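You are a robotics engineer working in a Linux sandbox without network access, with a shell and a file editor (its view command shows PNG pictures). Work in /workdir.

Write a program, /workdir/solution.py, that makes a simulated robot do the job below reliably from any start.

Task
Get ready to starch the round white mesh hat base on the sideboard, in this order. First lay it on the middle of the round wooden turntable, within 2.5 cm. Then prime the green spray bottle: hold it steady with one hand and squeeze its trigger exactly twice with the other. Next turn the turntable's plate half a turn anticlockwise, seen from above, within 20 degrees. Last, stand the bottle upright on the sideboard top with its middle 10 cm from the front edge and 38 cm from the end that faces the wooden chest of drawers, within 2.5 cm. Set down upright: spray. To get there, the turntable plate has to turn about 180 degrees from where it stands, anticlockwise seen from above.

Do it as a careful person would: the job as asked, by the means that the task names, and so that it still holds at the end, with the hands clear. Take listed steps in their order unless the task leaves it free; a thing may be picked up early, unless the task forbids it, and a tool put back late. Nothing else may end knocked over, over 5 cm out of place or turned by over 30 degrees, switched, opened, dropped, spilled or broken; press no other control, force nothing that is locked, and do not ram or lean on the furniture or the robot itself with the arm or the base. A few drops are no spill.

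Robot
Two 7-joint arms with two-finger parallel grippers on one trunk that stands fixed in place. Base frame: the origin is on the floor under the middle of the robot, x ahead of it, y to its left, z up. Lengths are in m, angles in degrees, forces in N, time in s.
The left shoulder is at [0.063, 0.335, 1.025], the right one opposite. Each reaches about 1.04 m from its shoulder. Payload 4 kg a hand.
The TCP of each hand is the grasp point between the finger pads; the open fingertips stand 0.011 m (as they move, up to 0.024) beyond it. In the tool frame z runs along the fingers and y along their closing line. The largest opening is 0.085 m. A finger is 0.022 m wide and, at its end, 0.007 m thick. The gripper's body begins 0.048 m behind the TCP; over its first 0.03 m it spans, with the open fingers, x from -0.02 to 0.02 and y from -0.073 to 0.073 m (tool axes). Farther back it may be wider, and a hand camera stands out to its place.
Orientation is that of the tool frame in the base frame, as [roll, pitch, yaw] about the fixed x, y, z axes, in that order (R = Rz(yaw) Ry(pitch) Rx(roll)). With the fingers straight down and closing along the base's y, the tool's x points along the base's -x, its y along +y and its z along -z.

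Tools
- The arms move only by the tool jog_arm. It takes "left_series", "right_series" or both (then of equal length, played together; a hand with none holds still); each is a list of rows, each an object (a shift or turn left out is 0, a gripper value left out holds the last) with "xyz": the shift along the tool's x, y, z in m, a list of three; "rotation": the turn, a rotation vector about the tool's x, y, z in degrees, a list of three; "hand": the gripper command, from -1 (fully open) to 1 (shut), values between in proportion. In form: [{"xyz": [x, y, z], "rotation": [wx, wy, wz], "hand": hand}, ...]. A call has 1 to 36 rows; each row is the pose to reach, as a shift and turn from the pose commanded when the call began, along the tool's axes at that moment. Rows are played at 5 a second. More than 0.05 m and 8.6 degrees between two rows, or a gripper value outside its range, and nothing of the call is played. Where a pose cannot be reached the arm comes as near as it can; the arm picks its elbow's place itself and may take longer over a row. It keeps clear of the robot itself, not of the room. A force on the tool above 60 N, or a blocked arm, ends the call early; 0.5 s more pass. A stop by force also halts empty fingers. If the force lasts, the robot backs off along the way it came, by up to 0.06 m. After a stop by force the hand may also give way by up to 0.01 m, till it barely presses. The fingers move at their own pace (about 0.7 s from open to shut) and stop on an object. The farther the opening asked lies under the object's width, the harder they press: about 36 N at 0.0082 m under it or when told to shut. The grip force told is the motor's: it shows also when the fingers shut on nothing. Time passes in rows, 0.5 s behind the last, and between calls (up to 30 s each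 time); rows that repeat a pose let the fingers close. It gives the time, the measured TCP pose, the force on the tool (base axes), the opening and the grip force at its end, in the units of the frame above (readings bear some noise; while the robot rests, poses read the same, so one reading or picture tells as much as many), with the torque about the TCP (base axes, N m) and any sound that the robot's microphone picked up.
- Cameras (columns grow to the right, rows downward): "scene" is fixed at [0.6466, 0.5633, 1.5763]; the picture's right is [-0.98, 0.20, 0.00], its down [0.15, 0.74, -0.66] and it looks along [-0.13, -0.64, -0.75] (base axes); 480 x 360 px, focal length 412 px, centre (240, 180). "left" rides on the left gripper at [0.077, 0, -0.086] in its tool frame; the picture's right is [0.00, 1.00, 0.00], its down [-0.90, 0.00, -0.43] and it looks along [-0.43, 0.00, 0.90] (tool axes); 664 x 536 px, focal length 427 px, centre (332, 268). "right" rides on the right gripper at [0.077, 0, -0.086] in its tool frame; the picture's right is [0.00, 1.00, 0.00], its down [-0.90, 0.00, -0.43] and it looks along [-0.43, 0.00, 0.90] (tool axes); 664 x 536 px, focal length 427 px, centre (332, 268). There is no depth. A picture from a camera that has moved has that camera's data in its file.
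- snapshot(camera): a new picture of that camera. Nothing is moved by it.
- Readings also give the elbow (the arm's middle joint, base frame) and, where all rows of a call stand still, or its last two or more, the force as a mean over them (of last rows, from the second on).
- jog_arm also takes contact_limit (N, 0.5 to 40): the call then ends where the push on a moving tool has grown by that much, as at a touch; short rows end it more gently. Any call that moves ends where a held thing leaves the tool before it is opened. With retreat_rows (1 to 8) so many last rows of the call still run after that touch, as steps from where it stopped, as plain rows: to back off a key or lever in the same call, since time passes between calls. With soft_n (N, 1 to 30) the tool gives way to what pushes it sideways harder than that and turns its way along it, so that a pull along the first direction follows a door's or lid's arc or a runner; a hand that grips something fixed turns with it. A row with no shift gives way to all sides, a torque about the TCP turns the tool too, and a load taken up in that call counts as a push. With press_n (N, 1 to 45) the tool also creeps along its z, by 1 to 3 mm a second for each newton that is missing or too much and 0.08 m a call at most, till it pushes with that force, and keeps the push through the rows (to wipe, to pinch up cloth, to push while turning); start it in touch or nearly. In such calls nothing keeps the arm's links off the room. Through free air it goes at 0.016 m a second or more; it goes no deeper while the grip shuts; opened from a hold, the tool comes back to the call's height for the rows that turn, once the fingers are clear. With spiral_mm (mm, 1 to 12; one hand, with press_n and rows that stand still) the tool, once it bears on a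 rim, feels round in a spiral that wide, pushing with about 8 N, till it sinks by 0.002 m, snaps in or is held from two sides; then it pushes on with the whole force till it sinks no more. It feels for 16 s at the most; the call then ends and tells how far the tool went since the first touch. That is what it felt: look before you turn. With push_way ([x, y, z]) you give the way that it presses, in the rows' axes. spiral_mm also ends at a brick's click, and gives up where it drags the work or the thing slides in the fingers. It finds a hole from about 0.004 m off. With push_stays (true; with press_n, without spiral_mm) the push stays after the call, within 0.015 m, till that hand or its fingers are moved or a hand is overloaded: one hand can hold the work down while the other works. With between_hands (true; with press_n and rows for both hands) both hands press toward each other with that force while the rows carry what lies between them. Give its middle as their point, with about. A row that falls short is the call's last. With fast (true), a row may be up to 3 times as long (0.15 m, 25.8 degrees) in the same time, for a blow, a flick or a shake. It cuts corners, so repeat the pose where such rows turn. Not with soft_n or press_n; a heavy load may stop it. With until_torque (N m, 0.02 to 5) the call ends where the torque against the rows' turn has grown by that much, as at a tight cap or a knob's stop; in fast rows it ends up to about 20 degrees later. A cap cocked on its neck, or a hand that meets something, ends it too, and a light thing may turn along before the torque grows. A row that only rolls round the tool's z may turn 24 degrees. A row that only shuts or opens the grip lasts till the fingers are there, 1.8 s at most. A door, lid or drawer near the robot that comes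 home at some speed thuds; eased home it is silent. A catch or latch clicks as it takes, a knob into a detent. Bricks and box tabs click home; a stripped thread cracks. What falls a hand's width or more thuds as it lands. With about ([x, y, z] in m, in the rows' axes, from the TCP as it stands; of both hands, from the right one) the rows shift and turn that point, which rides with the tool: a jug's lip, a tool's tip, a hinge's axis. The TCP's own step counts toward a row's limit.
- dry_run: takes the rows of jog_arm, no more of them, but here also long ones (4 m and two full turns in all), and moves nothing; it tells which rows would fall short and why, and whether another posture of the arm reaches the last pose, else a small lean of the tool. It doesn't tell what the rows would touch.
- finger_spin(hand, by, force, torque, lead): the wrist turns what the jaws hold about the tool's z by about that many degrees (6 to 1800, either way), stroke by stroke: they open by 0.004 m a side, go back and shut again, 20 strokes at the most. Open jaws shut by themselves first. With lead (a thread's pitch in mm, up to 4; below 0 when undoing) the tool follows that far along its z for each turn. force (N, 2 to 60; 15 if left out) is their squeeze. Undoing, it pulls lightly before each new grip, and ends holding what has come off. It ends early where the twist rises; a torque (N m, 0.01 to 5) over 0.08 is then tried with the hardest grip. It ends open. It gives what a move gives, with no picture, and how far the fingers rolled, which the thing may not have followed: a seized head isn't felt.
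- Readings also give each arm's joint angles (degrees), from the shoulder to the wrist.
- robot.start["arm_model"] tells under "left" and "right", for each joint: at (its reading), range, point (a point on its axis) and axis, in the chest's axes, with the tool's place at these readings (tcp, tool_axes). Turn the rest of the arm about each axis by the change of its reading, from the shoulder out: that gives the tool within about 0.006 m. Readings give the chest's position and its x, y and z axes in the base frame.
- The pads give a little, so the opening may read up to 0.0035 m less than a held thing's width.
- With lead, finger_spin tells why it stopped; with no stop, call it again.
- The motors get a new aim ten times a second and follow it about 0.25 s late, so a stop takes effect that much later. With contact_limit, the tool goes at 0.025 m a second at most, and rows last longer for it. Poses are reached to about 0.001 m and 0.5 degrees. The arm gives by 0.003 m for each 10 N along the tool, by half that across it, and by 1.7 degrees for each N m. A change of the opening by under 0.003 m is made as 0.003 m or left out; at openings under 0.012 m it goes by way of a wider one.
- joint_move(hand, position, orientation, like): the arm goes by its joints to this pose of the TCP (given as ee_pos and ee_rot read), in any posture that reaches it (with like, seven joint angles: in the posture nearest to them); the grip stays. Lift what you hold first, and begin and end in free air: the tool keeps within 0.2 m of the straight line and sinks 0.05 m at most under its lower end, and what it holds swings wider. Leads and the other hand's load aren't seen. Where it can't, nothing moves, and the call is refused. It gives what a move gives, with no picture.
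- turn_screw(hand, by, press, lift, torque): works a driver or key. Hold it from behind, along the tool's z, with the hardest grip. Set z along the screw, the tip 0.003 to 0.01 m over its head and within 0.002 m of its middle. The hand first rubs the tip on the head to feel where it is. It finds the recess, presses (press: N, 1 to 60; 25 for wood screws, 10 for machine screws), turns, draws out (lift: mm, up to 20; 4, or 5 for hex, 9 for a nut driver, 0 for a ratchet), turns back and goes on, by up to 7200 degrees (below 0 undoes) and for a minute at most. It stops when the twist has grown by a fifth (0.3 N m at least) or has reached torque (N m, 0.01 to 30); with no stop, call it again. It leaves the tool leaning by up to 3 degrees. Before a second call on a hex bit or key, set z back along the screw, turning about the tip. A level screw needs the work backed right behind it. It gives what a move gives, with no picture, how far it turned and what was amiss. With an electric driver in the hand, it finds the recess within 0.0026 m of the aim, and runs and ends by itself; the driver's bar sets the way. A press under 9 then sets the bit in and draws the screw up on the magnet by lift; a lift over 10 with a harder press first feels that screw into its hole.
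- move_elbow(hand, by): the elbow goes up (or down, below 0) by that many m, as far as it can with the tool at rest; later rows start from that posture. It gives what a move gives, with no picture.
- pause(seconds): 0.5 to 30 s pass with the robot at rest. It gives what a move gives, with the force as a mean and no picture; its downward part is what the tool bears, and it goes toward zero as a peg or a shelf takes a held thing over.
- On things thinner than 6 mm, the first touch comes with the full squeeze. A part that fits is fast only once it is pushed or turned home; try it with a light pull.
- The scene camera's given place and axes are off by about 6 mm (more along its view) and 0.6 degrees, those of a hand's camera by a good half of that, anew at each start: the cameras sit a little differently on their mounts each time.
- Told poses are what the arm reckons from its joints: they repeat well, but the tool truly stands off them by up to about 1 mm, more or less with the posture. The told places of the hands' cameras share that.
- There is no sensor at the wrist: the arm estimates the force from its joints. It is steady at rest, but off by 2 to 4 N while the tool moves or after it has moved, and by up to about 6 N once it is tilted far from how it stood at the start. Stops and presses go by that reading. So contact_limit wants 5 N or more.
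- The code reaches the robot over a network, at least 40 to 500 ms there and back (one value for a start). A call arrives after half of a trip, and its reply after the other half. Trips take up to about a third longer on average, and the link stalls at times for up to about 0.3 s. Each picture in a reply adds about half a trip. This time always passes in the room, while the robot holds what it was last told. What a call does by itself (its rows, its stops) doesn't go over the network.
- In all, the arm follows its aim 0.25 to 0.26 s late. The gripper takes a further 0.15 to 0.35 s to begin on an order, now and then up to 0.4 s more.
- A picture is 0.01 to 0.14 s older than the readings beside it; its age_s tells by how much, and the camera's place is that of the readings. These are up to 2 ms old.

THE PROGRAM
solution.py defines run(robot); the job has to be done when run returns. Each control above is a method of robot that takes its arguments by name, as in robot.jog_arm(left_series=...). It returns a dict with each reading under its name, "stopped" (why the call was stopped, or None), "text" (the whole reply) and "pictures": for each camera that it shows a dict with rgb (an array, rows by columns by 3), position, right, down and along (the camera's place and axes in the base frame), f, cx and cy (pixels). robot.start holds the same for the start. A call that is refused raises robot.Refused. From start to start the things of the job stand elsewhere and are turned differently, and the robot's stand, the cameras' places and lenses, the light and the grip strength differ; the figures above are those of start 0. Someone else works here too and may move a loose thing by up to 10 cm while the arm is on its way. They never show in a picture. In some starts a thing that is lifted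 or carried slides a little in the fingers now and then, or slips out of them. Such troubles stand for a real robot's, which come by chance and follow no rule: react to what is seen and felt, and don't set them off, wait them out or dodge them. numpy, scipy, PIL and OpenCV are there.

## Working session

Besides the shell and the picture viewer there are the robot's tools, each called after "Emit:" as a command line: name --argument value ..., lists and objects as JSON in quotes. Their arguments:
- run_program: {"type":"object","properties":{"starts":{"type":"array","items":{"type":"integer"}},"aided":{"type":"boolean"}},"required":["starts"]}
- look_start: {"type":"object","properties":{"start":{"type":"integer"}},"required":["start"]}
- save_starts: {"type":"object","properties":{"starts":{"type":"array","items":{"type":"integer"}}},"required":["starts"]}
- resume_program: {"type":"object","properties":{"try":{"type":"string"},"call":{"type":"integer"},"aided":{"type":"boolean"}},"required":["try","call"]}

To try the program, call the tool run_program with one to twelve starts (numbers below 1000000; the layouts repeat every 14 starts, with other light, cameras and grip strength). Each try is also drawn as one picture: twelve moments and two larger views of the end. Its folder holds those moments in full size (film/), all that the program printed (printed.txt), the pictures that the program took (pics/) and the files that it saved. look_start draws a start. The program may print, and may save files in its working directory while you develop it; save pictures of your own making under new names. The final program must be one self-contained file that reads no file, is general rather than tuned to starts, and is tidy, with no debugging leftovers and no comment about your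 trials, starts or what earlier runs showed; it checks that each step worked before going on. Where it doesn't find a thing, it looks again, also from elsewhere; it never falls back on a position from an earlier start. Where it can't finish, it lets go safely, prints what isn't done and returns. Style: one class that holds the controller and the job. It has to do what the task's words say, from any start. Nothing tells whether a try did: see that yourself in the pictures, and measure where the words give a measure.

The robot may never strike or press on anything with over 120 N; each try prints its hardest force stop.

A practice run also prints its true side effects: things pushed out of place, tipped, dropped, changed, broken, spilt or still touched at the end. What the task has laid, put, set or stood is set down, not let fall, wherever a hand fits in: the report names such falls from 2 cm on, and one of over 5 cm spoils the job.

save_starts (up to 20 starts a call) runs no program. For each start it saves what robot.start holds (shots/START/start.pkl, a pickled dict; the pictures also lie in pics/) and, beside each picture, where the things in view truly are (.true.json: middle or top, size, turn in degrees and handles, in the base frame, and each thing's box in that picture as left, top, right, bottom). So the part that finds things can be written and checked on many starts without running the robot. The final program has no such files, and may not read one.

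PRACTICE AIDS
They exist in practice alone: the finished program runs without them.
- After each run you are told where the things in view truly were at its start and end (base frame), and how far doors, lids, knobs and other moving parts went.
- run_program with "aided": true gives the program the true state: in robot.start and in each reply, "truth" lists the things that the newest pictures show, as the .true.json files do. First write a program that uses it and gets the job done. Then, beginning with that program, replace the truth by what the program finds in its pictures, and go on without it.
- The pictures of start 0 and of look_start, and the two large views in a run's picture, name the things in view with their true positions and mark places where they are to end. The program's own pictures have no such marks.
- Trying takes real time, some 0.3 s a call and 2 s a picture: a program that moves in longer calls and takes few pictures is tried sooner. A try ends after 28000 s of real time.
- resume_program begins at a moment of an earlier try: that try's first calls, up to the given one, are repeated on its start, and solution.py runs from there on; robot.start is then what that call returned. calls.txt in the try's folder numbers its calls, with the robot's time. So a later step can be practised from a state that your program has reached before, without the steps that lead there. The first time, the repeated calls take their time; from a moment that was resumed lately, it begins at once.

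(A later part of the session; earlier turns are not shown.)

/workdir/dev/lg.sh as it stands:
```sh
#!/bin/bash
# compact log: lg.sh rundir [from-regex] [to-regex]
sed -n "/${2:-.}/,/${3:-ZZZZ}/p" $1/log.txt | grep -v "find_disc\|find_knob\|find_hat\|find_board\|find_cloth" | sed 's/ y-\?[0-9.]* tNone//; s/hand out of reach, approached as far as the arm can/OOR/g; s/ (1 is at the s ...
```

Emit:
run_program --starts '[14,17,18,20,21,26,27,40]' --aided true

```text
start 14: the program ran to its end; ended at 185 s after 95 calls; force stops 0; side effects: none; picture: runs/018_start14/film.png
truly, at the start (base frame, m): buckram hat base middle [0.626, 0.004, 0.814], turned 175.0 degrees; turntable top [0.75, 0.19, 0.834], turned -90.0 degrees; starch spray middle [0.793, -0.246, 0.912], turned 0.0 degrees; spray starch bottle trigger middle [0.763, -0.246, 0.98], turned to -0.0 degrees (shut 0.0, open 20.0); turntable plate middle [0.749, 0.19, 0.827], turned to 0.0 degrees (shut 0.0, open 360.0); sideboard top top [0.788, -0.35, 0.8], turned -90.0 degrees; timer dial middle [0.67, -0.2, 0.848], turned to 0.0 degrees (shut 0.0, open 355.0); kitchen timer middle [0.67, -0.2, 0.817], turned -90.0 degrees; wooden jar lid middle [0.849, -0.03, 0.967], turned -90.0 degrees
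truly, at the end (base frame, m): buckram hat base middle [0.751, 0.191, 0.848], turned -16.0 degrees; turntable top [0.75, 0.19, 0.834], turned 90.0 degrees; starch spray middle [0.674, -0.029, 0.912], turned -1.0 degrees; spray starch bottle trigger middle [0.643, -0.028, 0.98], turned to -0.0 degrees (shut 0.0, open 20.0); turntable plate middle [0.751, 0.19, 0.827], turned to 180.2 degrees (shut 0.0, open 360.0); sideboard top top [0.788, -0.35, 0.8], turned -90.0 degrees; wooden jar lid middle [0.849, -0.03, 0.967], turned -90.0 degrees; timer dial middle [0.67, -0.2, 0.848], turned to 0.0 degrees (shut 0.0, open 355.0); kitchen timer middle [0.67, -0.2, 0.817], turned -90.0 degrees; notions jar middle [0.849, -0.03, 0.882], turned -90.0 degrees
truly, parts that move: spray starch bottle trigger turns from 0 (shut) to 20 (open) degrees: -0 at the start, -0 to 20 on the way, -0 at the end; turntable plate turns from 0 (shut) to 360 (open) degrees: 0 at the start, 0 to 180.2 on the way, 180.2 at the end; timer dial turns from 0 (shut) to 355 (open) degrees: 0 at the start, 0 to 0 on the way, 0 at the end; top sideboard drawer slides from 0 (shut) to 308 (open) mm: 0 at the start, 0 to 0 on the way, 0 at the end; left sideboard door turns from 0 (shut) to 108 (open) degrees: 0 at the start, 0 to 0 on the way, 0 at the end
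The job is done.

start 17: the program ran to its end; ended at 213 s after 96 calls; force stops 0; side effects: none; picture: runs/018_start17/film.png
truly, at the start (base frame, m): buckram hat base middle [0.665, 0.013, 0.814], turned 87.0 degrees; turntable top [0.7, 0.19, 0.834], turned -90.0 degrees; starch spray middle [0.847, -0.167, 0.912], turned 0.0 degrees; spray starch bottle trigger middle [0.817, -0.167, 0.98], turned to -0.0 degrees (shut 0.0, open 20.0); turntable plate middle [0.699, 0.19, 0.827], turned to 0.0 degrees (shut 0.0, open 360.0); sideboard top top [0.738, -0.35, 0.8], turned -90.0 degrees; timer dial middle [0.62, -0.2, 0.848], turned to 0.0 degrees (shut 0.0, open 355.0)
truly, at the end (base frame, m): buckram hat base middle [0.703, 0.191, 0.848], turned -114.0 degrees; turntable top [0.7, 0.19, 0.834], turned 91.0 degrees; starch spray middle [0.624, -0.03, 0.912], turned 0.0 degrees; spray starch bottle trigger middle [0.593, -0.03, 0.98], turned to -0.0 degrees (shut 0.0, open 20.0); turntable plate middle [0.701, 0.19, 0.827], turned to 181.2 degrees (shut 0.0, open 360.0); sideboard top top [0.738, -0.35, 0.8], turned -90.0 degrees; wooden jar lid middle [0.806, -0.03, 0.967], turned -90.0 degrees; timer dial middle [0.62, -0.2, 0.848], turned to 0.0 degrees (shut 0.0, open 355.0); crochet hook middle [0.631, 0.533, 1.017], turned 5.0 degrees; crochet hook middle [0.63, 0.549, 1.017], turned 5.0 degrees; hook pot middle [0.62, 0.54, 0.999], turned -90.0 degrees; kitchen timer middle [0.62, -0.2, 0.817], turned -90.0 degrees; notions jar middle [0.806, -0.03, 0.882], turned -90.0 degrees
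truly, parts that move: spray starch bottle trigger turns from 0 (shut) to 20 (open) degrees: -0 at the start, -0 to 20 on the way, -0 at the end; turntable plate turns from 0 (shut) to 360 (open) degrees: 0 at the start, 0 to 181.2 on the way, 181.2 at the end; timer dial turns from 0 (shut) to 355 (open) degrees: 0 at the start, 0 to 0 on the way, 0 at the end; top sideboard drawer slides from 0 (shut) to 308 (open) mm: 0 at the start, 0 to 0 on the way, 0 at the end; top right chest drawer slides from 0 (shut) to 343 (open) mm: 0 at the start, 0 to 0 on the way, 0 at the end
The job is done.

start 18: the program ran to its end; ended at 222 s after 112 calls; force stops 0; side effects: none; picture: runs/018_start18/film.png
truly, at the start (base frame, m): buckram hat base middle [0.589, 0.024, 0.814], turned 177.0 degrees; turntable top [0.7, 0.19, 0.834], turned -90.0 degrees; starch spray middle [0.881, -0.147, 0.912], turned 0.0 degrees; spray starch bottle trigger middle [0.851, -0.147, 0.98], turned to -0.0 degrees (shut 0.0, open 20.0); turntable plate middle [0.699, 0.19, 0.827], turned to 0.0 degrees (shut 0.0, open 360.0); sideboard top top [0.738, -0.35, 0.8], turned -90.0 degrees; timer dial middle [0.62, -0.2, 0.848], turned to 0.0 degrees (shut 0.0, open 355.0); kitchen timer middle [0.62, -0.2, 0.817], turned -90.0 degrees
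truly, at the end (base frame, m): buckram hat base middle [0.703, 0.186, 0.848], turned 48.0 degrees; turntable top [0.7, 0.19, 0.834], turned 93.0 degrees; starch spray middle [0.622, -0.026, 0.912], turned 0.0 degrees; spray starch bottle trigger middle [0.591, -0.027, 0.98], turned to -0.0 degrees (shut 0.0, open 20.0); turntable plate middle [0.701, 0.19, 0.827], turned to 183.2 degrees (shut 0.0, open 360.0); sideboard top top [0.738, -0.35, 0.8], turned -90.0 degrees; timer dial middle [0.62, -0.2, 0.848], turned to 0.0 degrees (shut 0.0, open 355.0); kitchen timer middle [0.62, -0.2, 0.817], turned -90.0 degrees; wooden jar lid middle [0.892, -0.03, 0.967], turned -90.0 degrees
truly, parts that move: spray starch bottle trigger turns from 0 (shut) to 20 (open) degrees: -0 at the start, -0 to 20 on the way, -0 at the end; turntable plate turns from 0 (shut) to 360 (open) degrees: 0 at the start, 0 to 183.2 on the way, 183.2 at the end; timer dial turns from 0 (shut) to 355 (open) degrees: 0 at the start, 0 to 0 on the way, 0 at the end; top sideboard drawer slides from 0 (shut) to 308 (open) mm: 0 at the start, 0 to 0 on the way, 0 at the end; left sideboard door turns from 0 (shut) to 108 (open) degrees: 0 at the start, 0 to 0 on the way, 0 at the end
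The job is done.

start 20: the program ran to its end; ended at 198 s after 93 calls; force stops 0; side effects: none; picture: runs/018_start20/film.png
truly, at the start (base frame, m): buckram hat base middle [0.593, -0.049, 0.814], turned -172.0 degrees; turntable top [0.7, 0.14, 0.834], turned -90.0 degrees; starch spray middle [0.718, -0.24, 0.912], turned 0.0 degrees; spray starch bottle trigger middle [0.688, -0.24, 0.98], turned to -0.0 degrees (shut 0.0, open 20.0); turntable plate middle [0.699, 0.14, 0.827], turned to 0.0 degrees (shut 0.0, open 360.0); sideboard top top [0.738, -0.4, 0.8], turned -90.0 degrees; timer dial middle [0.62, -0.25, 0.848], turned to 0.0 degrees (shut 0.0, open 355.0)
truly, at the end (base frame, m): buckram hat base middle [0.702, 0.14, 0.848], turned 7.0 degrees; turntable top [0.7, 0.14, 0.834], turned 90.0 degrees; starch spray middle [0.626, -0.085, 0.912], turned 0.0 degrees; spray starch bottle trigger middle [0.595, -0.085, 0.98], turned to -0.0 degrees (shut 0.0, open 20.0); turntable plate middle [0.701, 0.14, 0.827], turned to 179.7 degrees (shut 0.0, open 360.0); sideboard top top [0.738, -0.4, 0.8], turned -90.0 degrees; wooden jar lid middle [0.84, -0.109, 0.967], turned -90.0 degrees; timer dial middle [0.62, -0.25, 0.848], turned to 0.0 degrees (shut 0.0, open 355.0); kitchen timer middle [0.62, -0.25, 0.817], turned -90.0 degrees; notions jar middle [0.84, -0.109, 0.882], turned -90.0 degrees
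truly, parts that move: spray starch bottle trigger turns from 0 (shut) to 20 (open) degrees: -0 at the start, -0 to 20 on the way, -0 at the end; turntable plate turns from 0 (shut) to 360 (open) degrees: 0 at the start, 0 to 179.7 on the way, 179.7 at the end; timer dial turns from 0 (shut) to 355 (open) degrees: 0 at the start, 0 to 0 on the way, 0 at the end; top sideboard drawer slides from 0 (shut) to 308 (open) mm: 0 at the start, 0 to 0 on the way, 0 at the end; left sideboard door turns from 0 (shut) to 108 (open) degrees: 0 at the start, 0 to 0 on the way, 0 at the end
The job is done.

start 21: the program ran to its end; ended at 231 s after 118 calls; force stops 0; side effects: none; picture: runs/018_start21/film.png
truly, at the start (base frame, m): buckram hat base middle [0.68, -0.087, 0.814], turned 2.0 degrees; turntable top [0.7, 0.19, 0.834], turned -90.0 degrees; starch spray middle [0.839, -0.219, 0.912], turned 0.0 degrees; spray starch bottle trigger middle [0.809, -0.219, 0.98], turned to -0.0 degrees (shut 0.0, open 20.0); turntable plate middle [0.699, 0.19, 0.827], turned to 0.0 degrees (shut 0.0, open 360.0); sideboard top top [0.738, -0.35, 0.8], turned -90.0 degrees; crochet hook middle [0.631, 0.533, 1.017], turned 5.0 degrees; hook pot middle [0.62, 0.54, 0.999], turned -90.0 degrees; timer dial middle [0.62, -0.2, 0.848], turned to 0.0 degrees (shut 0.0, open 355.0)
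truly, at the end (base frame, m): buckram hat base middle [0.701, 0.184, 0.848], turned 166.0 degrees; turntable top [0.7, 0.19, 0.834], turned 93.0 degrees; starch spray middle [0.624, -0.022, 0.912], turned 0.0 degrees; spray starch bottle trigger middle [0.593, -0.022, 0.98], turned to -0.0 degrees (shut 0.0, open 20.0); turntable plate middle [0.701, 0.19, 0.827], turned to 183.1 degrees (shut 0.0, open 360.0); sideboard top top [0.738, -0.35, 0.8], turned -90.0 degrees; wooden jar lid middle [0.809, -0.03, 0.967], turned -90.0 degrees; timer dial middle [0.62, -0.2, 0.848], turned to 0.0 degrees (shut 0.0, open 355.0); kitchen timer middle [0.62, -0.2, 0.817], turned -90.0 degrees; notions jar middle [0.809, -0.03, 0.882], turned -90.0 degrees
truly, parts that move: spray starch bottle trigger turns from 0 (shut) to 20 (open) degrees: -0 at the start, -0 to 20 on the way, -0 at the end; turntable plate turns from 0 (shut) to 360 (open) degrees: 0 at the start, 0 to 183.1 on the way, 183.1 at the end; timer dial turns from 0 (shut) to 355 (open) degrees: 0 at the start, 0 to 0 on the way, 0 at the end; top sideboard drawer slides from 0 (shut) to 308 (open) mm: 0 at the start, 0 to 0 on the way, 0 at the end
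The job is done.

start 26: the program ran to its end; ended at 215 s after 109 calls; force stops 0; side effects: none; picture: runs/018_start26/film.png
truly, at the start (base frame, m): buckram hat base middle [0.717, -0.038, 0.814], turned 5.0 degrees; turntable top [0.7, 0.14, 0.834], turned -90.0 degrees; starch spray middle [0.841, -0.301, 0.912], turned 0.0 degrees; spray starch bottle trigger middle [0.811, -0.301, 0.98], turned to -0.0 degrees (shut 0.0, open 20.0); turntable plate middle [0.699, 0.14, 0.827], turned to 0.0 degrees (shut 0.0, open 360.0); sideboard top top [0.738, -0.4, 0.8], turned -90.0 degrees; timer dial middle [0.62, -0.25, 0.848], turned to 0.0 degrees (shut 0.0, open 355.0)
truly, at the end (base frame, m): buckram hat base middle [0.7, 0.139, 0.848], turned 154.0 degrees; turntable top [0.7, 0.14, 0.834], turned 89.0 degrees; starch spray middle [0.627, -0.083, 0.912], turned 0.0 degrees; spray starch bottle trigger middle [0.596, -0.084, 0.98], turned to -0.0 degrees (shut 0.0, open 20.0); turntable plate middle [0.701, 0.14, 0.827], turned to 179.5 degrees (shut 0.0, open 360.0); sideboard top top [0.738, -0.4, 0.8], turned -90.0 degrees; timer dial middle [0.62, -0.25, 0.848], turned to 0.0 degrees (shut 0.0, open 355.0); wooden jar lid middle [0.883, -0.08, 0.967], turned -90.0 degrees; kitchen timer middle [0.62, -0.25, 0.817], turned -90.0 degrees
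truly, parts that move: spray starch bottle trigger turns from 0 (shut) to 20 (open) degrees: -0 at the start, -0 to 20 on the way, -0 at the end; turntable plate turns from 0 (shut) to 360 (open) degrees: 0 at the start, 0 to 179.5 on the way, 179.5 at the end; timer dial turns from 0 (shut) to 355 (open) degrees: 0 at the start, 0 to 0 on the way, 0 at the end; top sideboard drawer slides from 0 (shut) to 308 (open) mm: 0 at the start, 0 to 0 on the way, 0 at the end
The job is done.

start 27: the program ran to its end; ended at 185 s after 94 calls; force stops 0; side effects: none; picture: runs/018_start27/film.png
truly, at the start (base frame, m): buckram hat base middle [0.643, -0.056, 0.814], turned -89.0 degrees; turntable top [0.75, 0.14, 0.834], turned -90.0 degrees; starch spray middle [0.73, -0.163, 0.912], turned 0.0 degrees; spray starch bottle trigger middle [0.7, -0.163, 0.98], turned to -0.0 degrees (shut 0.0, open 20.0); turntable plate middle [0.749, 0.14, 0.827], turned to 0.0 degrees (shut 0.0, open 360.0); sideboard top top [0.788, -0.4, 0.8], turned -90.0 degrees; timer dial middle [0.67, -0.25, 0.848], turned to 0.0 degrees (shut 0.0, open 355.0); kitchen timer middle [0.67, -0.25, 0.817], turned -90.0 degrees
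truly, at the end (base frame, m): buckram hat base middle [0.748, 0.136, 0.848], turned 113.0 degrees; turntable top [0.75, 0.14, 0.834], turned 94.0 degrees; starch spray middle [0.674, -0.076, 0.912], turned 0.0 degrees; spray starch bottle trigger middle [0.644, -0.076, 0.98], turned to -0.0 degrees (shut 0.0, open 20.0); turntable plate middle [0.751, 0.14, 0.827], turned to 184.5 degrees (shut 0.0, open 360.0); sideboard top top [0.788, -0.4, 0.8], turned -90.0 degrees; timer dial middle [0.67, -0.25, 0.848], turned to 0.0 degrees (shut 0.0, open 355.0); wooden jar lid middle [0.89, -0.037, 0.967], turned -90.0 degrees; kitchen timer middle [0.67, -0.25, 0.817], turned -90.0 degrees
truly, parts that move: spray starch bottle trigger turns from 0 (shut) to 20 (open) degrees: -0 at the start, -0 to 20 on the way, -0 at the end; turntable plate turns from 0 (shut) to 360 (open) degrees: 0 at the start, 0 to 184.5 on the way, 184.5 at the end; timer dial turns from 0 (shut) to 355 (open) degrees: 0 at the start, 0 to 0 on the way, 0 at the end; top sideboard drawer slides from 0 (shut) to 308 (open) mm: 0 at the start, 0 to 0 on the way, 0 at the end; left sideboard door turns from 0 (shut) to 108 (open) degrees: 0 at the start, 0 to 0 on the way, 0 at the end
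The job is done.

start 40: the program ran to its end; ended at 226 s after 110 calls; force stops 0; side effects: none; picture: runs/018_start40/film.png
truly, at the start (base frame, m): buckram hat base middle [0.717, -0.038, 0.814], turned 5.0 degrees; turntable top [0.7, 0.14, 0.834], turned -90.0 degrees; starch spray middle [0.841, -0.301, 0.912], turned 0.0 degrees; spray starch bottle trigger middle [0.811, -0.301, 0.98], turned to -0.0 degrees (shut 0.0, open 20.0); turntable plate middle [0.699, 0.14, 0.827], turned to 0.0 degrees (shut 0.0, open 360.0); sideboard top top [0.738, -0.4, 0.8], turned -90.0 degrees; timer dial middle [0.62, -0.25, 0.848], turned to 0.0 degrees (shut 0.0, open 355.0)
truly, at the end (base frame, m): buckram hat base middle [0.703, 0.14, 0.848], turned 153.0 degrees; turntable top [0.7, 0.14, 0.834], turned 89.0 degrees; starch spray middle [0.625, -0.081, 0.912], turned 0.0 degrees; spray starch bottle trigger middle [0.595, -0.081, 0.98], turned to -0.0 degrees (shut 0.0, open 20.0); turntable plate middle [0.701, 0.14, 0.827], turned to 179.4 degrees (shut 0.0, open 360.0); sideboard top top [0.738, -0.4, 0.8], turned -90.0 degrees; timer dial middle [0.62, -0.25, 0.848], turned to 0.0 degrees (shut 0.0, open 355.0); wooden jar lid middle [0.883, -0.08, 0.967], turned -90.0 degrees; kitchen timer middle [0.62, -0.25, 0.817], turned -90.0 degrees
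truly, parts that move: spray starch bottle trigger turns from 0 (shut) to 20 (open) degrees: -0 at the start, -0 to 20 on the way, -0 at the end; turntable plate turns from 0 (shut) to 360 (open) degrees: 0 at the start, 0 to 179.4 on the way, 179.4 at the end; timer dial turns from 0 (shut) to 355 (open) degrees: 0 at the start, 0 to 0 on the way, 0 at the end; top sideboard drawer slides from 0 (shut) to 308 (open) mm: 0 at the start, 0 to 0 on the way, 0 at the end; left sideboard door turns from 0 (shut) to 108 (open) degrees: 0 at the start, 0 to 0 on the way, 0 at the end
The job is done.
```

```bash
cd /workdir; python3 dev/sm.py runs/018_*; W=230 dev/lg.sh runs/018_start26 plan_pinch reach_hat | grep -v "pic call.*right" | head -32
```

```text
018_start14 hat 1 plate 180.2 bottle [-6  1] tilt 0 clicks ['click', 'click'] l:q7/17 r:q6/39 F7 n(hat 1 take 1 carry 2 knob 1 views 3) mesh ['1.01'] []
018_start17 hat 3 plate 181.2 bottle [-6  0] tilt 0 clicks ['click', 'click'] l:q7/15 r:q4/43 F10 n(hat 1 take 1 carry 2 knob 1 views 3) mesh ['1.00'] []
018_start18 hat 5 plate 183.2 bottle [-8  4] tilt 0 clicks ['click', 'click'] l:q7/15 r:q4/32 F9 n(hat 1 take 1 carry 2 knob 1 views 4) mesh ['1.01'] ['18:find_hat', '18:reach_hat']
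018_start20 hat 2 plate 179.7 bottle [-4 -5] tilt 0 clicks ['click', 'click'] l:q7/12 r:q6/33 F11 n(hat 1 take 1 carry 2 knob 1 views 3) mesh ['1.00'] ['81:play', '81:carry_bottle']
018_start21 hat 6 plate 183.1 bottle [-6  8] tilt 0 clicks ['click', 'click'] l:q7/16 r:q6/34 F8 n(hat 1 take 2 carry 2 knob 1 views 4) mesh ['1.04'] ['54:play', '54:carry_bottle']
018_start26 hat 1 plate 179.5 bottle [-3 -3] tilt 0 clicks ['click', 'click'] l:q7/11 r:q4/43 F8 n(hat 1 take 1 carry 2 knob 1 views 4) mesh ['1.02'] []
018_start27 hat 4 plate 184.5 bottle [-6  4] tilt 0 clicks ['click', 'click'] l:q7/12 r:q6/30 F8 n(hat 1 take 1 carry 2 knob 1 views 3) mesh ['1.08'] []
018_start40 hat 3 plate 179.4 bottle [-5 -1] tilt 0 clicks ['click', 'click'] l:q7/11 r:q6/19 F11 n(hat 1 take 1 carry 2 knob 1 views 4) mesh ['1.00'] []
[9 19s] plan_pinch -> (0.8222 [0.717, -0.04, 40.0] 23 [0.7, 0.139, 10.0]) 
[9 19s] plan_push -> (0.1029 ([0.785, -0.011, 0.834, 34.0, 0.0, -90.0] [0.775, -0.014, 0.834, 34.0, 0.0, -90.0] [0.766, -0.018, 0.834, 34.0, 0.0, -90.0] [0.757, -0.021, 0.834, 34.0, 0.0, -90.0] [0.747, -0.024, 0.834, 34.0, 0.0, -9
[10 26s] play -> True l [0.5999, 0.3203, 1.2403] F[2.8, -2.1, 0.9] g0.0853/0 q[16, 4, 16, 81, -1, 56, 0] r [0.7841, -0.0092, 0.8838] F[-0.9, 3.1, -0.5] g0.0000/33 q[37, 56, 16, 58, 5, 38, -124]
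[11 29s] play -> True r [0.7846, -0.0094, 0.834] F[0.1, 2.5, 0.1] g0.0000/34 q[37, 60, 17, 60, 5, 32, -126]
[12 31s] play -> True r [0.7461, -0.023, 0.8345] F[1.1, 0.9, 0.9] g0.0000/33 q[40, 55, 19, 72, 5, 26, -127]
[13 32s] play -> True r [0.7522, -0.0209, 0.8339] F[-1.1, 1.0, -0.2] g0.0000/34 q[40, 56, 19, 70, 5, 27, -127]
[13 32s] push_hat -> None 
[14 34s] play -> True l [0.6, 0.3204, 1.2402] F[3.6, -1.5, 0.6] g0.0853/0 q[16, 4, 16, 81, -1, 56, 0] r [0.7514, -0.0219, 1.1] F[1.1, 1.7, 1.3] g0.0000/34 q[36, 44, 16, 42, 4, 65, -118]
[15 39s] play -> True l [0.5803, 0.2199, 1.1998] F[2.1, 0.1, -0.1] g0.0853/0 q[26, 8, 11, 79, 8, 63, -17] r [0.5787, -0.1206, 1.2] F[0.4, 1.5, -1.0] g0.0853/0 q[30, 14, -1, 71, 17, 68, -33]
[15 39s] settle -> None 
[15 39s] settle -> None 
[15 39s] go_home -> None 
      pic call 16 left B[0.684, -0.049, 0.814] y5.0 t0 S[0.841, -0.301, 0.912] y0.0 t0 P[0.7, 0.14, 0.834] [-0.0, 0.0]
[18 42s] play -> True l [0.5599, 0.1198, 1.2203] F[3.8, -0.4, -0.2] g0.0853/0 q[42, 3, 3, 94, 42, 48, -58] r [0.5595, -0.2404, 1.2197] F[1.0, 4.0, -1.9] g0.0853/0 q[23, -6, 4, 102, 26, 36, -34]
      pic call 19 left B[0.684, -0.049, 0.814] y5.0 t0 S[0.841, -0.301, 0.912] y0.0 t0 P[0.7, 0.14, 0.834] [-0.0, 0.0]
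[20 42s] find_bottle -> [0.851, -0.31, -3.263] (0 0.8367 0.3646 0.8118)
[20 42s] read_views -> None board=[0.528, 0.297, 0.0] plate=[0.701, 0.139] knob=-179.7 hat=[0.684, -0.052, 0.8] bottle=[0.851, -0.31, -3.263] jar=[0.883, -0.082] timer=[0.615, -0.254] cloth_edge=-0.655
[21 48s] play -> True l [0.5802, 0.2202, 1.1999] F[2.1, -1.7, 0.1] g0.0853/0 q[30, 8, 16, 79, 7, 63, -17] r [0.5793, -0.1194, 1.2] F[0.2, 2.1, 1.3] g0.0853/0 q[29, 14, -2, 71, 17, 68, -33]
[22 49s] settle -> None 
[22 49s] settle -> None 
[22 49s] go_home -> None 
[22 49s] plan_pinch -> (0.06796 [0.684, -0.052, 40.0] 23 [0.701, 0.139, 10.0]) 
[24 58s] play -> True l [0.6214, 0.0104, 0.9208] F[1.0, -0.1, 0.2] g0.0000/34 q[38, 35, 1, 92, 37, 27, -17] r [0.7332, -0.1221, 0.9215] F[-1.4, -1.3, -2.0] g0.0000/33 q[-7, 62, -34, 43, -4, 73, 123]
      pic call 25 left B[0.684, -0.049, 0.814] y5.0 t0 S[0.841, -0.301, 0.912] y0.0 t0 P[0.7, 0.14, 0.834] [-0.0, 0.0]
[26 58s] look_at_hat -> 0.001684 
[27 60s] play -> True l [0.6207, 0.0125, 0.8903] F[1.5, -1.0, 1.2] g0.0000/34 q[40, 38, 4, 95, 39, 23, -20] r [0.733, -0.1213, 0.8924] F[-2.2, 0.2, -0.3] g0.0000/34 q[-8, 64, -34, 45, -4, 69, 124]
[28 62s] play -> True l [0.6199, 0.0124, 0.8521] F[2.0, -0.1, 1.2] g0.0000/34 q[43, 41, 8, 97, 41, 17, -25] r [0.7329, -0.1208, 0.8533] F[-1.8, 0.4, -0.7] g0.0000/34 q[-8, 66, -34, 48, -4, 65, 126]
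      pic call 29 left B[0.684, -0.049, 0.814] y5.0 t0 S[0.841, -0.301, 0.912] y0.0 t0 P[0.7, 0.14, 0.834] [-0.0, 0.0]
[30 62s] look_at_hat -> 0.00239 
[31 65s] play -> True l [0.6216, 0.0113, 0.8303] F[2.2, -1.7, -0.3] g0.0000/34 q[44, 44, 11, 97, 42, 14, -27] r [0.7345, -0.1222, 0.8317] F[-0.3, -3.1, -0.5] g0.0000/34 q[-8, 68, -34, 48, -4, 63, 127]
      pic call 32 left B[0.684, -0.049, 0.814] y5.0 t0 S[0.841, -0.301, 0.912] y0.0 t0 P[0.7, 0.14, 0.834] [-0.0, 0.0]
[33 65s] look_at_hat -> 0.0001138 
```

```bash
cd /workdir; wc -l dev/core.py; sed -n 1,420p dev/core.py
```

```text
981 dev/core.py
"""Get a hat base ready for starching.

Lay it on the turntable, prime the spray bottle, turn the plate half a turn and
stand the bottle at its place. Lengths are in m, angles in degrees.

A hand's pose is [x, y, z, tilt_x, tilt_y, spin]: the TCP, the lean of the fingers
from straight down toward +x and +y, and the direction of the hand's camera about
the vertical. The spin is never wrapped, so that it tells how far the wrist is wound.
"""
import contextlib
import itertools

import cv2
import numpy as np
from scipy.ndimage import grey_dilation, grey_opening
from scipy.optimize import minimize
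from scipy.spatial.transform import Rotation

# The robot.
HANDS = {"left": 1, "right": -1}
SHOULDER = np.array([0.063, 0.335, 1.025])
WRIST_TO_TCP = 0.31
WRIST_REACH = 0.712
OPEN = 0.0853
TOUCH = 7
ATTEMPTS = 6

# The sideboard, and the bottle's place from its front edge and its end.
TOP = 0.80
DEPTH = 0.42
SAFE_Z = TOP + 0.30
BOTTLE_PLACE = (0.10, -0.38)

# Round things: radius and height.
PLATE = (0.109, 0.034)
HAT = (0.056, 0.029)
JAR = (0.049, 0.180)
TIMER = (0.030, 0.062)
KNOB = (0.009, 0.058)
KNOB_ORBIT = 0.095
KNOB_OPEN = 0.045
KNOB_CAGE = 0.023

# The hat base is wider than the jaws: the shut fingers of both hands pinch its wall.
PINCH_LEAN = 25
PINCH_PITCHES = (12, 23, 34)
PINCH_HEIGHT = 0.016
PINCH_CLEAR = 0.067
PINCH_TIGHT = 0.047
PINCH_CORNER = (0.011, 0, 0.024)
HAT_LIFTS = (0.046, 0.066, 0.080)

# The bottle, from the foot of its axis, with x from the nozzle toward the tail.
BOTTLE_MIDDLE = -0.005
BOTTLE_LIFT = 0.010
HEAD_HEIGHT = 0.214
HEAD_ABOVE = 0.045
HEAD_LEAN = 38
HEAD_OPEN = 0.065
HEAD_GAPS = (0.019, 0.029)
TRIGGER_HEIGHT = 0.162
COLLAR_BACK = 0.0165
TRIGGER_FREE_GAP = 0.064
TRIGGER_HOME_GAP = 0.052

# Poses from which the hands look, some with the joint angles that the arm is to have there.
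HOME = {"left": (0.58, 0.22, 1.20, 32, 0, 0), "right": (0.58, -0.12, 1.20, 32, 0, 0)}
HOME_JOINTS = {"left": [18, 8, 0, 78, 10, 64, -19], "right": [29, 14, -2, 71, 18, 68, -33]}
WATCH = (0.62, 0.15, SAFE_Z, 23, -64, -70)
WATCH_JOINTS = [-4, 30, 10, 94, -79, 75, 121]
OUTLOOKS = (
    {"left": (0.56, 0.12, 1.22, 52, 0, 0), "right": (0.56, -0.24, 1.22, 52, 0, 0)},
    {"left": (0.60, 0.32, 1.24, 40, 0, 0), "right": (0.60, -0.02, 1.24, 40, 0, 0)},
    {"left": (0.52, 0.02, 1.24, 34, 0, 0), "right": (0.58, -0.34, 1.24, 40, 0, 0)},
)


class HatStarching:
    """The controller of both arms and the job that they do."""

    def __init__(self, robot):
        self.robot = robot
        self.reading = robot.start
        self.aim = {hand: np.array([0, 0, 0, 0, 0, -180.0 * side]) for hand, side in HANDS.items()}
        for hand in HANDS:
            self.adopt_pose(hand)
        self.white = {}
        self.bottle_parts = self.bottle_shape()
        self.board = None         # the sideboard's front corner at the chest: x, y, yaw
        self.cloth_edge = None    # how far along the sideboard the pressing board begins
        self.plate = None         # x, y
        self.knob = None          # its direction from the plate's middle
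        self.hat = None           # x, y and the height of what it lies on
        self.bottle = None        # x, y, yaw
        self.jar = None
        self.timer = None
        self.flip = 0             # 180 where the hands come to the bottle from its tail
        self.lean = None          # the right hand's on the bottle's head
        self.squeezes = 0
        self.knob_goal = None

    # ------------------------------------------------------------------ geometry

    @staticmethod
    def turned(vector, angle):
        c, s = np.cos(np.radians(angle)), np.sin(np.radians(angle))
        return np.asarray(vector, float) @ np.array([[c, s], [-s, c]])

    @staticmethod
    def wrapped(angle):
        return (angle + 180) % 360 - 180

    @staticmethod
    def bearing(vector):
        return np.degrees(np.arctan2(vector[1], vector[0]))

    @staticmethod
    def axes(pose):
        """The tool's axes, as columns, for one pose or for many."""
        pose = np.asarray(pose, float)
        zero = np.zeros_like(pose[..., 0])
        tilt = Rotation.from_rotvec(np.stack([pose[..., 4], -pose[..., 3], zero], -1), degrees=True)
        spin = Rotation.from_rotvec(np.stack([zero, zero, pose[..., 5]], -1), degrees=True)
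        return (tilt * spin).as_matrix() * [1, -1, -1]

    def pose_at(self, point, tilt, spin, tool_point=(0, 0, 0)):
        """The pose that brings a point of the tool to a point of the room."""
        pose = np.array([*point, *tilt, spin], float)
        pose[:3] -= self.axes(pose) @ tool_point
        return pose

    def shifted(self, pose, up=0.0, back=0.0):
        """The pose raised, and drawn back along its fingers."""
        pose = np.array(pose, float)
        pose[:3] += [0, 0, up] - back * self.axes(pose)[:, 2]
        return pose

    def within(self, frame, points):
        """Points of the room's plan in a frame (x, y, yaw)."""
        return self.turned(np.asarray(points)[..., :2] - frame[:2], -frame[2])

    def outside(self, frame, points):
        """Points of a frame (x, y, yaw) in the room's plan."""
        return frame[:2] + self.turned(points, frame[2])

    # -------------------------------------------------------------------- motion

    def adopt_pose(self, hand):
        """Take the measured pose as the one from which the next rows start."""
        axes = Rotation.from_euler("xyz", self.reading[hand + "_ee_rot"], degrees=True).as_matrix()
        lean = np.degrees(np.arccos(np.clip(-axes[2, 2], -1, 1)))
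        pose = np.array([*self.reading[hand + "_ee_pos"], *self.turned([lean, 0], self.bearing(axes[:, 2])), 0])
        spin = -self.bearing(self.axes(pose).T @ axes[:, 0])
        pose[5] = self.aim[hand][5] + self.wrapped(spin - self.aim[hand][5])
        self.aim[hand] = pose

    def miss(self, hand):
        return np.linalg.norm(np.array(self.reading[hand + "_ee_pos"]) - self.aim[hand][:3])

    def gap(self, hand):
        return self.reading[hand + "_finger_gap"]

    def rows(self, hand, poses, gaps):
        origin, axes = self.aim[hand][:3], self.axes(self.aim[hand])
        rows = []
        for pose, gap in zip(poses, gaps):
            turn = Rotation.from_matrix(axes.T @ self.axes(pose)).as_rotvec(degrees=True)
            rows.append({"xyz": ((pose[:3] - origin) @ axes).tolist(), "rotation": turn.tolist()})
            if gap is not None:
                rows[-1]["hand"] = float(np.clip(1 - 2 * gap / OPEN, -1, 1))
        return rows

    def play(self, paths, gaps=None, **options):
        """Play a pose a row for each hand named; tell whether the hands got through."""
        count = len(next(iter(paths.values())))
        gaps = {hand: np.broadcast_to((gaps or {}).get(hand), count) for hand in paths}
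        for part in np.array_split(np.arange(count), -(-count // 22)):
            series = {hand + "_series": self.rows(hand, np.asarray(path)[part], gaps[hand][part])
                      for hand, path in paths.items()}
            self.reading = self.robot.jog_arm(**series, **options)
            for hand, path in paths.items():
                self.aim[hand] = np.array(path[part[-1]])
            short = any(key.split()[0] in paths and "out of reach" in key for key in self.reading)
            if self.reading["stopped"] or short or max(map(self.miss, paths)) > 0.012:
                for hand in paths:
                    self.adopt_pose(hand)
                return False
        return True

    def legs(self, goals, step):
        """Rows in straight legs through the goals, each of which gives a pose for the same hands."""
        paths = {hand: [self.aim[hand]] for hand in goals[0]}
        for goal in goals:
            legs = {hand: (path[-1], goal[hand] - path[-1]) for hand, path in paths.items()}
            size = max(max(np.linalg.norm(leg[:3]) / step, np.linalg.norm(leg[3:5]) / 7.5 + abs(leg[5]) / 8)
                       for _, leg in legs.values())
            count = max(1, int(np.ceil(size)))
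            for hand, (start, leg) in legs.items():
                paths[hand] += [start + leg * k / count for k in range(1, count + 1)]
        return {hand: path[1:] for hand, path in paths.items()}

    def move(self, goal, step=0.04, gaps=None, **options):
        return self.play(self.legs([goal], step), gaps, **options)

    def wrist(self, hand, pose):
        """The wrist's place from the shoulder, for one pose or for many."""
        return pose[..., :3] - WRIST_TO_TCP * self.axes(pose)[..., 2] - SHOULDER * [1, HANDS[hand], 1]

    def drawn_in(self, hand, pose):
        """The pose, drawn toward the shoulder at the same height if it is out of reach."""
        wrist = self.wrist(hand, pose)
        share = np.sqrt(max(WRIST_REACH ** 2 - wrist[2] ** 2, 0.0)) / np.linalg.norm(wrist[:2])
        return pose - max(0.0, 1 - share) * np.array([*wrist[:2], 0, 0, 0, 0])

    def travel(self, goal, gaps):
        """Take empty hands up, across above all the things, and down to the goal; tell whether they arrived."""
        def aloft(poses):
            return {hand: self.shifted(poses[hand], up=max(0, SAFE_Z - poses[hand][2])) for hand in goal}

        def follow(goals, gaps=None):
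            paths = self.legs(goals, 0.03)
            return self.play({hand: [self.drawn_in(hand, pose) for pose in paths[hand]] for hand in goal}, gaps)

        for _ in range(2):
            if min(self.aim[hand][2] for hand in goal) < SAFE_Z - 0.005:
                follow([aloft(self.aim)])
            if follow([aloft(self.aim), aloft(goal), goal], gaps):
                for hand in goal:
                    if self.miss(hand) > 0.0025:
                        self.adopt_pose(hand)
                return True
        return False

    def set_gap(self, hand, gap):
        self.play({hand: [self.aim[hand]] * 3}, {hand: gap})

    def settle(self, hand, pose, joints):
        """Set the arm's posture right at a pose in free air: the elbow drifts from move to move."""
        if np.abs(np.subtract(self.reading[hand + "_joint angles"], joints)).max() > 15:
            angles = Rotation.from_matrix(self.axes(pose)).as_euler("xyz", degrees=True)
            with contextlib.suppress(self.robot.Refused):
                self.reading = self.robot.joint_move(hand=hand, position=list(pose[:3]),
                                                     orientation=angles.tolist(), like=joints)
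                self.aim[hand] = np.array(pose)
                self.adopt_pose(hand)

    def go_home(self, *hands):
        self.travel({hand: HOME[hand] for hand in hands}, dict.fromkeys(hands, OPEN))
        for hand in hands:
            self.settle(hand, HOME[hand], HOME_JOINTS[hand])

    # ----------------------------------------------------------------- clearance

    @staticmethod
    def hand_balls(gap):
        """Balls (x, y, z, radius; tool frame) that cover a hand and its wrist."""
        spread = gap / OPEN
        tip = 0.011 + 0.013 * np.sqrt(max(0.0, 1 - spread ** 2))
        balls = [(0, 0, z, 0.041) for z in np.arange(-0.33, -0.11, 0.03)]
        balls += [(-0.042, 0, -0.103, 0.026), (0.080, 0, -0.101, 0.025)]
        for side in (1, -1):
            balls += [(x, side * (gap / 2 + 0.004), tip - 0.004, 0.005) for x in (-0.007, 0.007)]
            balls += [(x, side * (gap / 2 + 0.006), tip - z, 0.008) for x in (-0.004, 0.004) for z in (0.015, 0.028)]
            balls += [(0, side * (gap / 2 + 0.017), tip - 0.052, 0.018),
                      (0, side * (0.046 + 0.012 * spread), -0.062 - 0.016 * spread, 0.019),
                      (0, side * 0.018, -0.075, 0.024), (0.060, side * 0.027, -0.153, 0.025)]
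        return np.array(balls)

    def posts(self, skip):
        """The known things as upright cylinders: x, y, radius and the z of the top."""
        posts = []
        for name, (radius, height) in (("plate", PLATE), ("jar", JAR), ("timer", TIMER)):
            if name not in skip and getattr(self, name) is not None:
                posts.append((*getattr(self, name), radius + 0.001, TOP + height))
        if "knob" not in skip:
            posts.append((*self.knob_point(self.knob)[:2], KNOB[0] + 0.001, TOP + sum(KNOB)))
        if "hat" not in skip:
            posts.append((*self.hat[:2], HAT[0] + 0.003, self.hat[2] + HAT[1]))
        if "bottle" not in skip:
            posts += [(*self.outside(self.bottle, [x, 0]), radius, TOP + 0.225)
                      for x, radius in ((-0.044, 0.021), (-0.014, 0.030), (0.014, 0.030))]
        return np.array(posts)

    def clearance(self, points, radii, skip):
        """For each row of balls, the least room to the things, the wall and the chest of drawers."""
        def distance(aside, above):
            return np.hypot(np.maximum(aside, 0), np.maximum(above, 0)) + np.minimum(np.maximum(aside, above), 0)

        posts = self.posts(skip)
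        aside = np.linalg.norm(points[..., None, :2] - posts[:, :2], axis=-1) - posts[:, 2]
        room = distance(aside, points[..., None, 2] - posts[:, 3]).min(-1)
        inward, along = np.moveaxis(self.within(self.board, points), -1, 0)
        room = np.minimum(room, DEPTH + 0.01 - inward)
        room = np.minimum(room, distance(np.maximum(0.09 - along, -0.05 - inward), points[..., 2] - TOP - 0.27))
        if self.cloth_edge is not None:
            room = np.minimum(room, distance(along - self.cloth_edge, points[..., 2] - TOP - 0.02))
        return (room - radii).min(-1)

    def hand_room(self, hand, poses, gap, skip=()):
        """For each pose, the hand's clearance; far below zero where the arm does not reach it."""
        poses = np.array(poses)
        axes, balls = self.axes(poses), self.hand_balls(gap)
        points = poses[:, None, :3] + balls[:, :3] @ axes.transpose(0, 2, 1)
        reached = np.linalg.norm(self.wrist(hand, poses), axis=1) < WRIST_REACH
        return np.where(reached, self.clearance(points, balls[:, 3], skip), -1.0)

    @staticmethod
    def ways(start, end, step):
        """Eased ways between two places (x, y, yaw), straight and bent, each with the size of its bend."""
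        for bend in itertools.product((0, -0.025, 0.025, -0.05, 0.05, -0.09, 0.09), repeat=2):
            corner = (start + end) / 2 + 2 * np.array([*bend, 0])
            length = np.linalg.norm((corner - start)[:2]) + np.linalg.norm((end - corner)[:2])
            count = int(max(length / step, abs(end[2] - start[2]) / 3)) + 3
            t = (1 - np.cos(np.linspace(0, np.pi, count + 1)))[:, None] / 2
            yield np.hypot(*bend), (1 - t) ** 2 * start + 2 * t * (1 - t) * corner + t ** 2 * end

    @staticmethod
    def crowding(room):
        """The cost of a way with these clearances: none from 25 mm on, 1 at a touch, and rising."""
        lack = np.maximum(0, 1 - np.asarray(room) / 0.025) ** 2
        return 0.7 * lack.max() + 0.3 * lack.mean()

    # -------------------------------------------------------------------- vision

    def photo(self, camera):
        """A new picture, white-balanced on the pale furniture and sorted by colour."""
        view = dict(self.robot.snapshot(camera=camera)["pictures"][camera])
        rgb = cv2.GaussianBlur(view["rgb"].astype(np.float32), (0, 0), 0.8) + 1
        if camera not in self.white:
            pixels = rgb[:330].reshape(-1, 3)
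            pale = pixels[(pixels.min(1) > 0.64 * pixels.max(1)) & (pixels.max(1) > 70)]
            self.white[camera] = 3 * np.median(pale / pale.sum(1, keepdims=True), 0)
        rgb /= self.white[camera]
        r, g, b = np.moveaxis(rgb / rgb.sum(2, keepdims=True), 2, 0)
        lit = rgb.max(2) > 25
        orange = lit & (b < 0.17) & (g > 0.26) & (r > g + 0.08)
        view["shade"] = np.log(rgb + 10)
        view["colours"] = {
            "green": (rgb[..., 1] > 14) & (g > 0.40) & (g > r + 0.07),
            "orange": orange,
            "red": lit & (g < 0.25) & (r > 0.48),
            "wood": lit & ~orange & (r - b > 0.11) & (g > 0.29) & (r > g),
            "pale": (rgb.max(2) > 50) & (r - b < 0.04) & (r - b > -0.09) & (abs(g - 0.333) < 0.025),
            "dark": rgb.max(2) < 60,
        }
        return view

    @staticmethod
    def project(view, points):
        rays = points - view["position"]
        depth = np.maximum(rays @ view["along"], 1e-3)
        return np.stack([view["cx"] - 0.5 + view["f"] * (rays @ view["right"]) / depth,
                         view["cy"] - 0.5 + view["f"] * (rays @ view["down"]) / depth], -1)

    def sample(self, view, image, points, border=cv2.BORDER_CONSTANT):
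        """An image of the view, read where a grid of points of the room shows in it."""
        pixels = np.clip(self.project(view, points), -2000, 2000).astype(np.float32)
        return cv2.remap(image.astype(np.float32), pixels, None, cv2.INTER_LINEAR, borderMode=border)

    @staticmethod
    def level_grid(centre, span, z, step):
        offsets = step * np.arange(-round(span / step), round(span / step) + 1)
        x, y = np.meshgrid(centre[0] + offsets, centre[1] + offsets, indexing="ij")
        return np.stack([x, y, np.full_like(x, z)], -1)

    def edge_field(self, view, grid, step, faint):
        """Over a level grid, twice the direction of the edges as a complex number, near 1 in size if clear."""
        pixels = step * view["f"] / abs(view["position"][2] - grid[0, 0, 2])
        shade = cv2.GaussianBlur(view["shade"], (0, 0), max(0.3, 0.5 * pixels))
        dx, dy = np.gradient(self.sample(view, shade, grid, cv2.BORDER_REPLICATE), axis=(0, 1))
        seen = cv2.erode(self.sample(view, np.ones(shade.shape[:2]), grid), np.ones((3, 3))) > 0.99
        return seen * ((dx + 1j * dy) ** 2).mean(2) / ((dx ** 2 + dy ** 2).mean(2) + faint ** 2)

    def disc_scores(self, view, grid, step, radius, colour):
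        """How well a level disc of this size and colour fits at each point of the grid, from 0 to 1."""
        def gathered(image, kernel):
            return cv2.filter2D(image.astype(np.float32), -1, kernel.astype(np.float32),
                                borderType=cv2.BORDER_CONSTANT)

        offsets = self.level_grid((0, 0), radius + 3 * step, 0, step) @ [1, 1j, 0]
        ring = np.exp(-0.5 * ((abs(offsets) - radius) / step) ** 2)
        ring = ring / ring.sum() * np.exp(2j * np.angle(offsets))
        inner = abs(abs(offsets) - 0.72 * radius) < 0.16 * radius
        edges = self.edge_field(view, grid, step, 0.02)
        outline = gathered(edges.real, ring.real) + gathered(edges.imag, ring.imag)
        filled = gathered(self.sample(view, view["colours"][colour], grid), inner / inner.sum())
        return np.maximum(outline, 0) * np.clip((filled - 0.3) / 0.3, 0, 1)

    def find_disc(self, views, radius, z, colour, near, span, least, step=0.002, orbit=None):
        """The middle of a level disc and how well it fits, or None. With orbit, it lies that far from near."""
        grid = self.level_grid(near, span + radius, z, step)
        away = np.linalg.norm(grid[..., :2] - near[:2], axis=-1)
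        allowed = away < span if orbit is None else abs(away - orbit) < 0.008
        scores = [allowed * self.disc_scores(view, grid, step, radius, colour) for view in views]
        joint = cv2.GaussianBlur(sum(score ** 3 for score in scores), (0, 0), 0.003 / step)
        middle = grid[np.unravel_index(joint.argmax(), joint.shape)]
        close = np.linalg.norm(grid - middle, axis=-1) < 0.009
        peaks = np.array([(score * close).max() for score in scores])
        if peaks.max() < least:
            return None
        places = []
        for score, peak in zip(scores, peaks):
            weight = np.maximum(score * close - 0.8 * peak, 0) + 1e-9 * close
            places.append(np.tensordot(weight, grid[..., :2], 2) / weight.sum())
        return np.average(places, 0, peaks ** 4), peaks.max()

    def find_board(self, views):
        """The corner of the top's front edge and of its end at the chest: the first lines out from the plate."""
        step = 0.002
        grid = self.level_grid(self.plate, 0.40, TOP, step)
        fields = [self.edge_field(view, grid, step, 0.008) for view in views]
        plain = [self.sample(view, cv2.erode(np.uint8(~view["colours"]["dark"]), np.ones((9, 9))), grid)
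                 for view in views]

        def lines(yaw, front):
            """For each view, how clear a thin line is at each distance from the plate's middle."""
            inward, along = np.moveaxis(self.within(np.array([*self.plate, yaw]), grid), -1, 0)
            offset, band = (-inward, (along > -0.3) & (along < 0.1)) if front else (along, abs(inward - 0.03) < 0.13)
            band = band & (offset > PLATE[0]) & (offset < 0.32)
            bins = np.round(offset[band] / step).astype(int)
```

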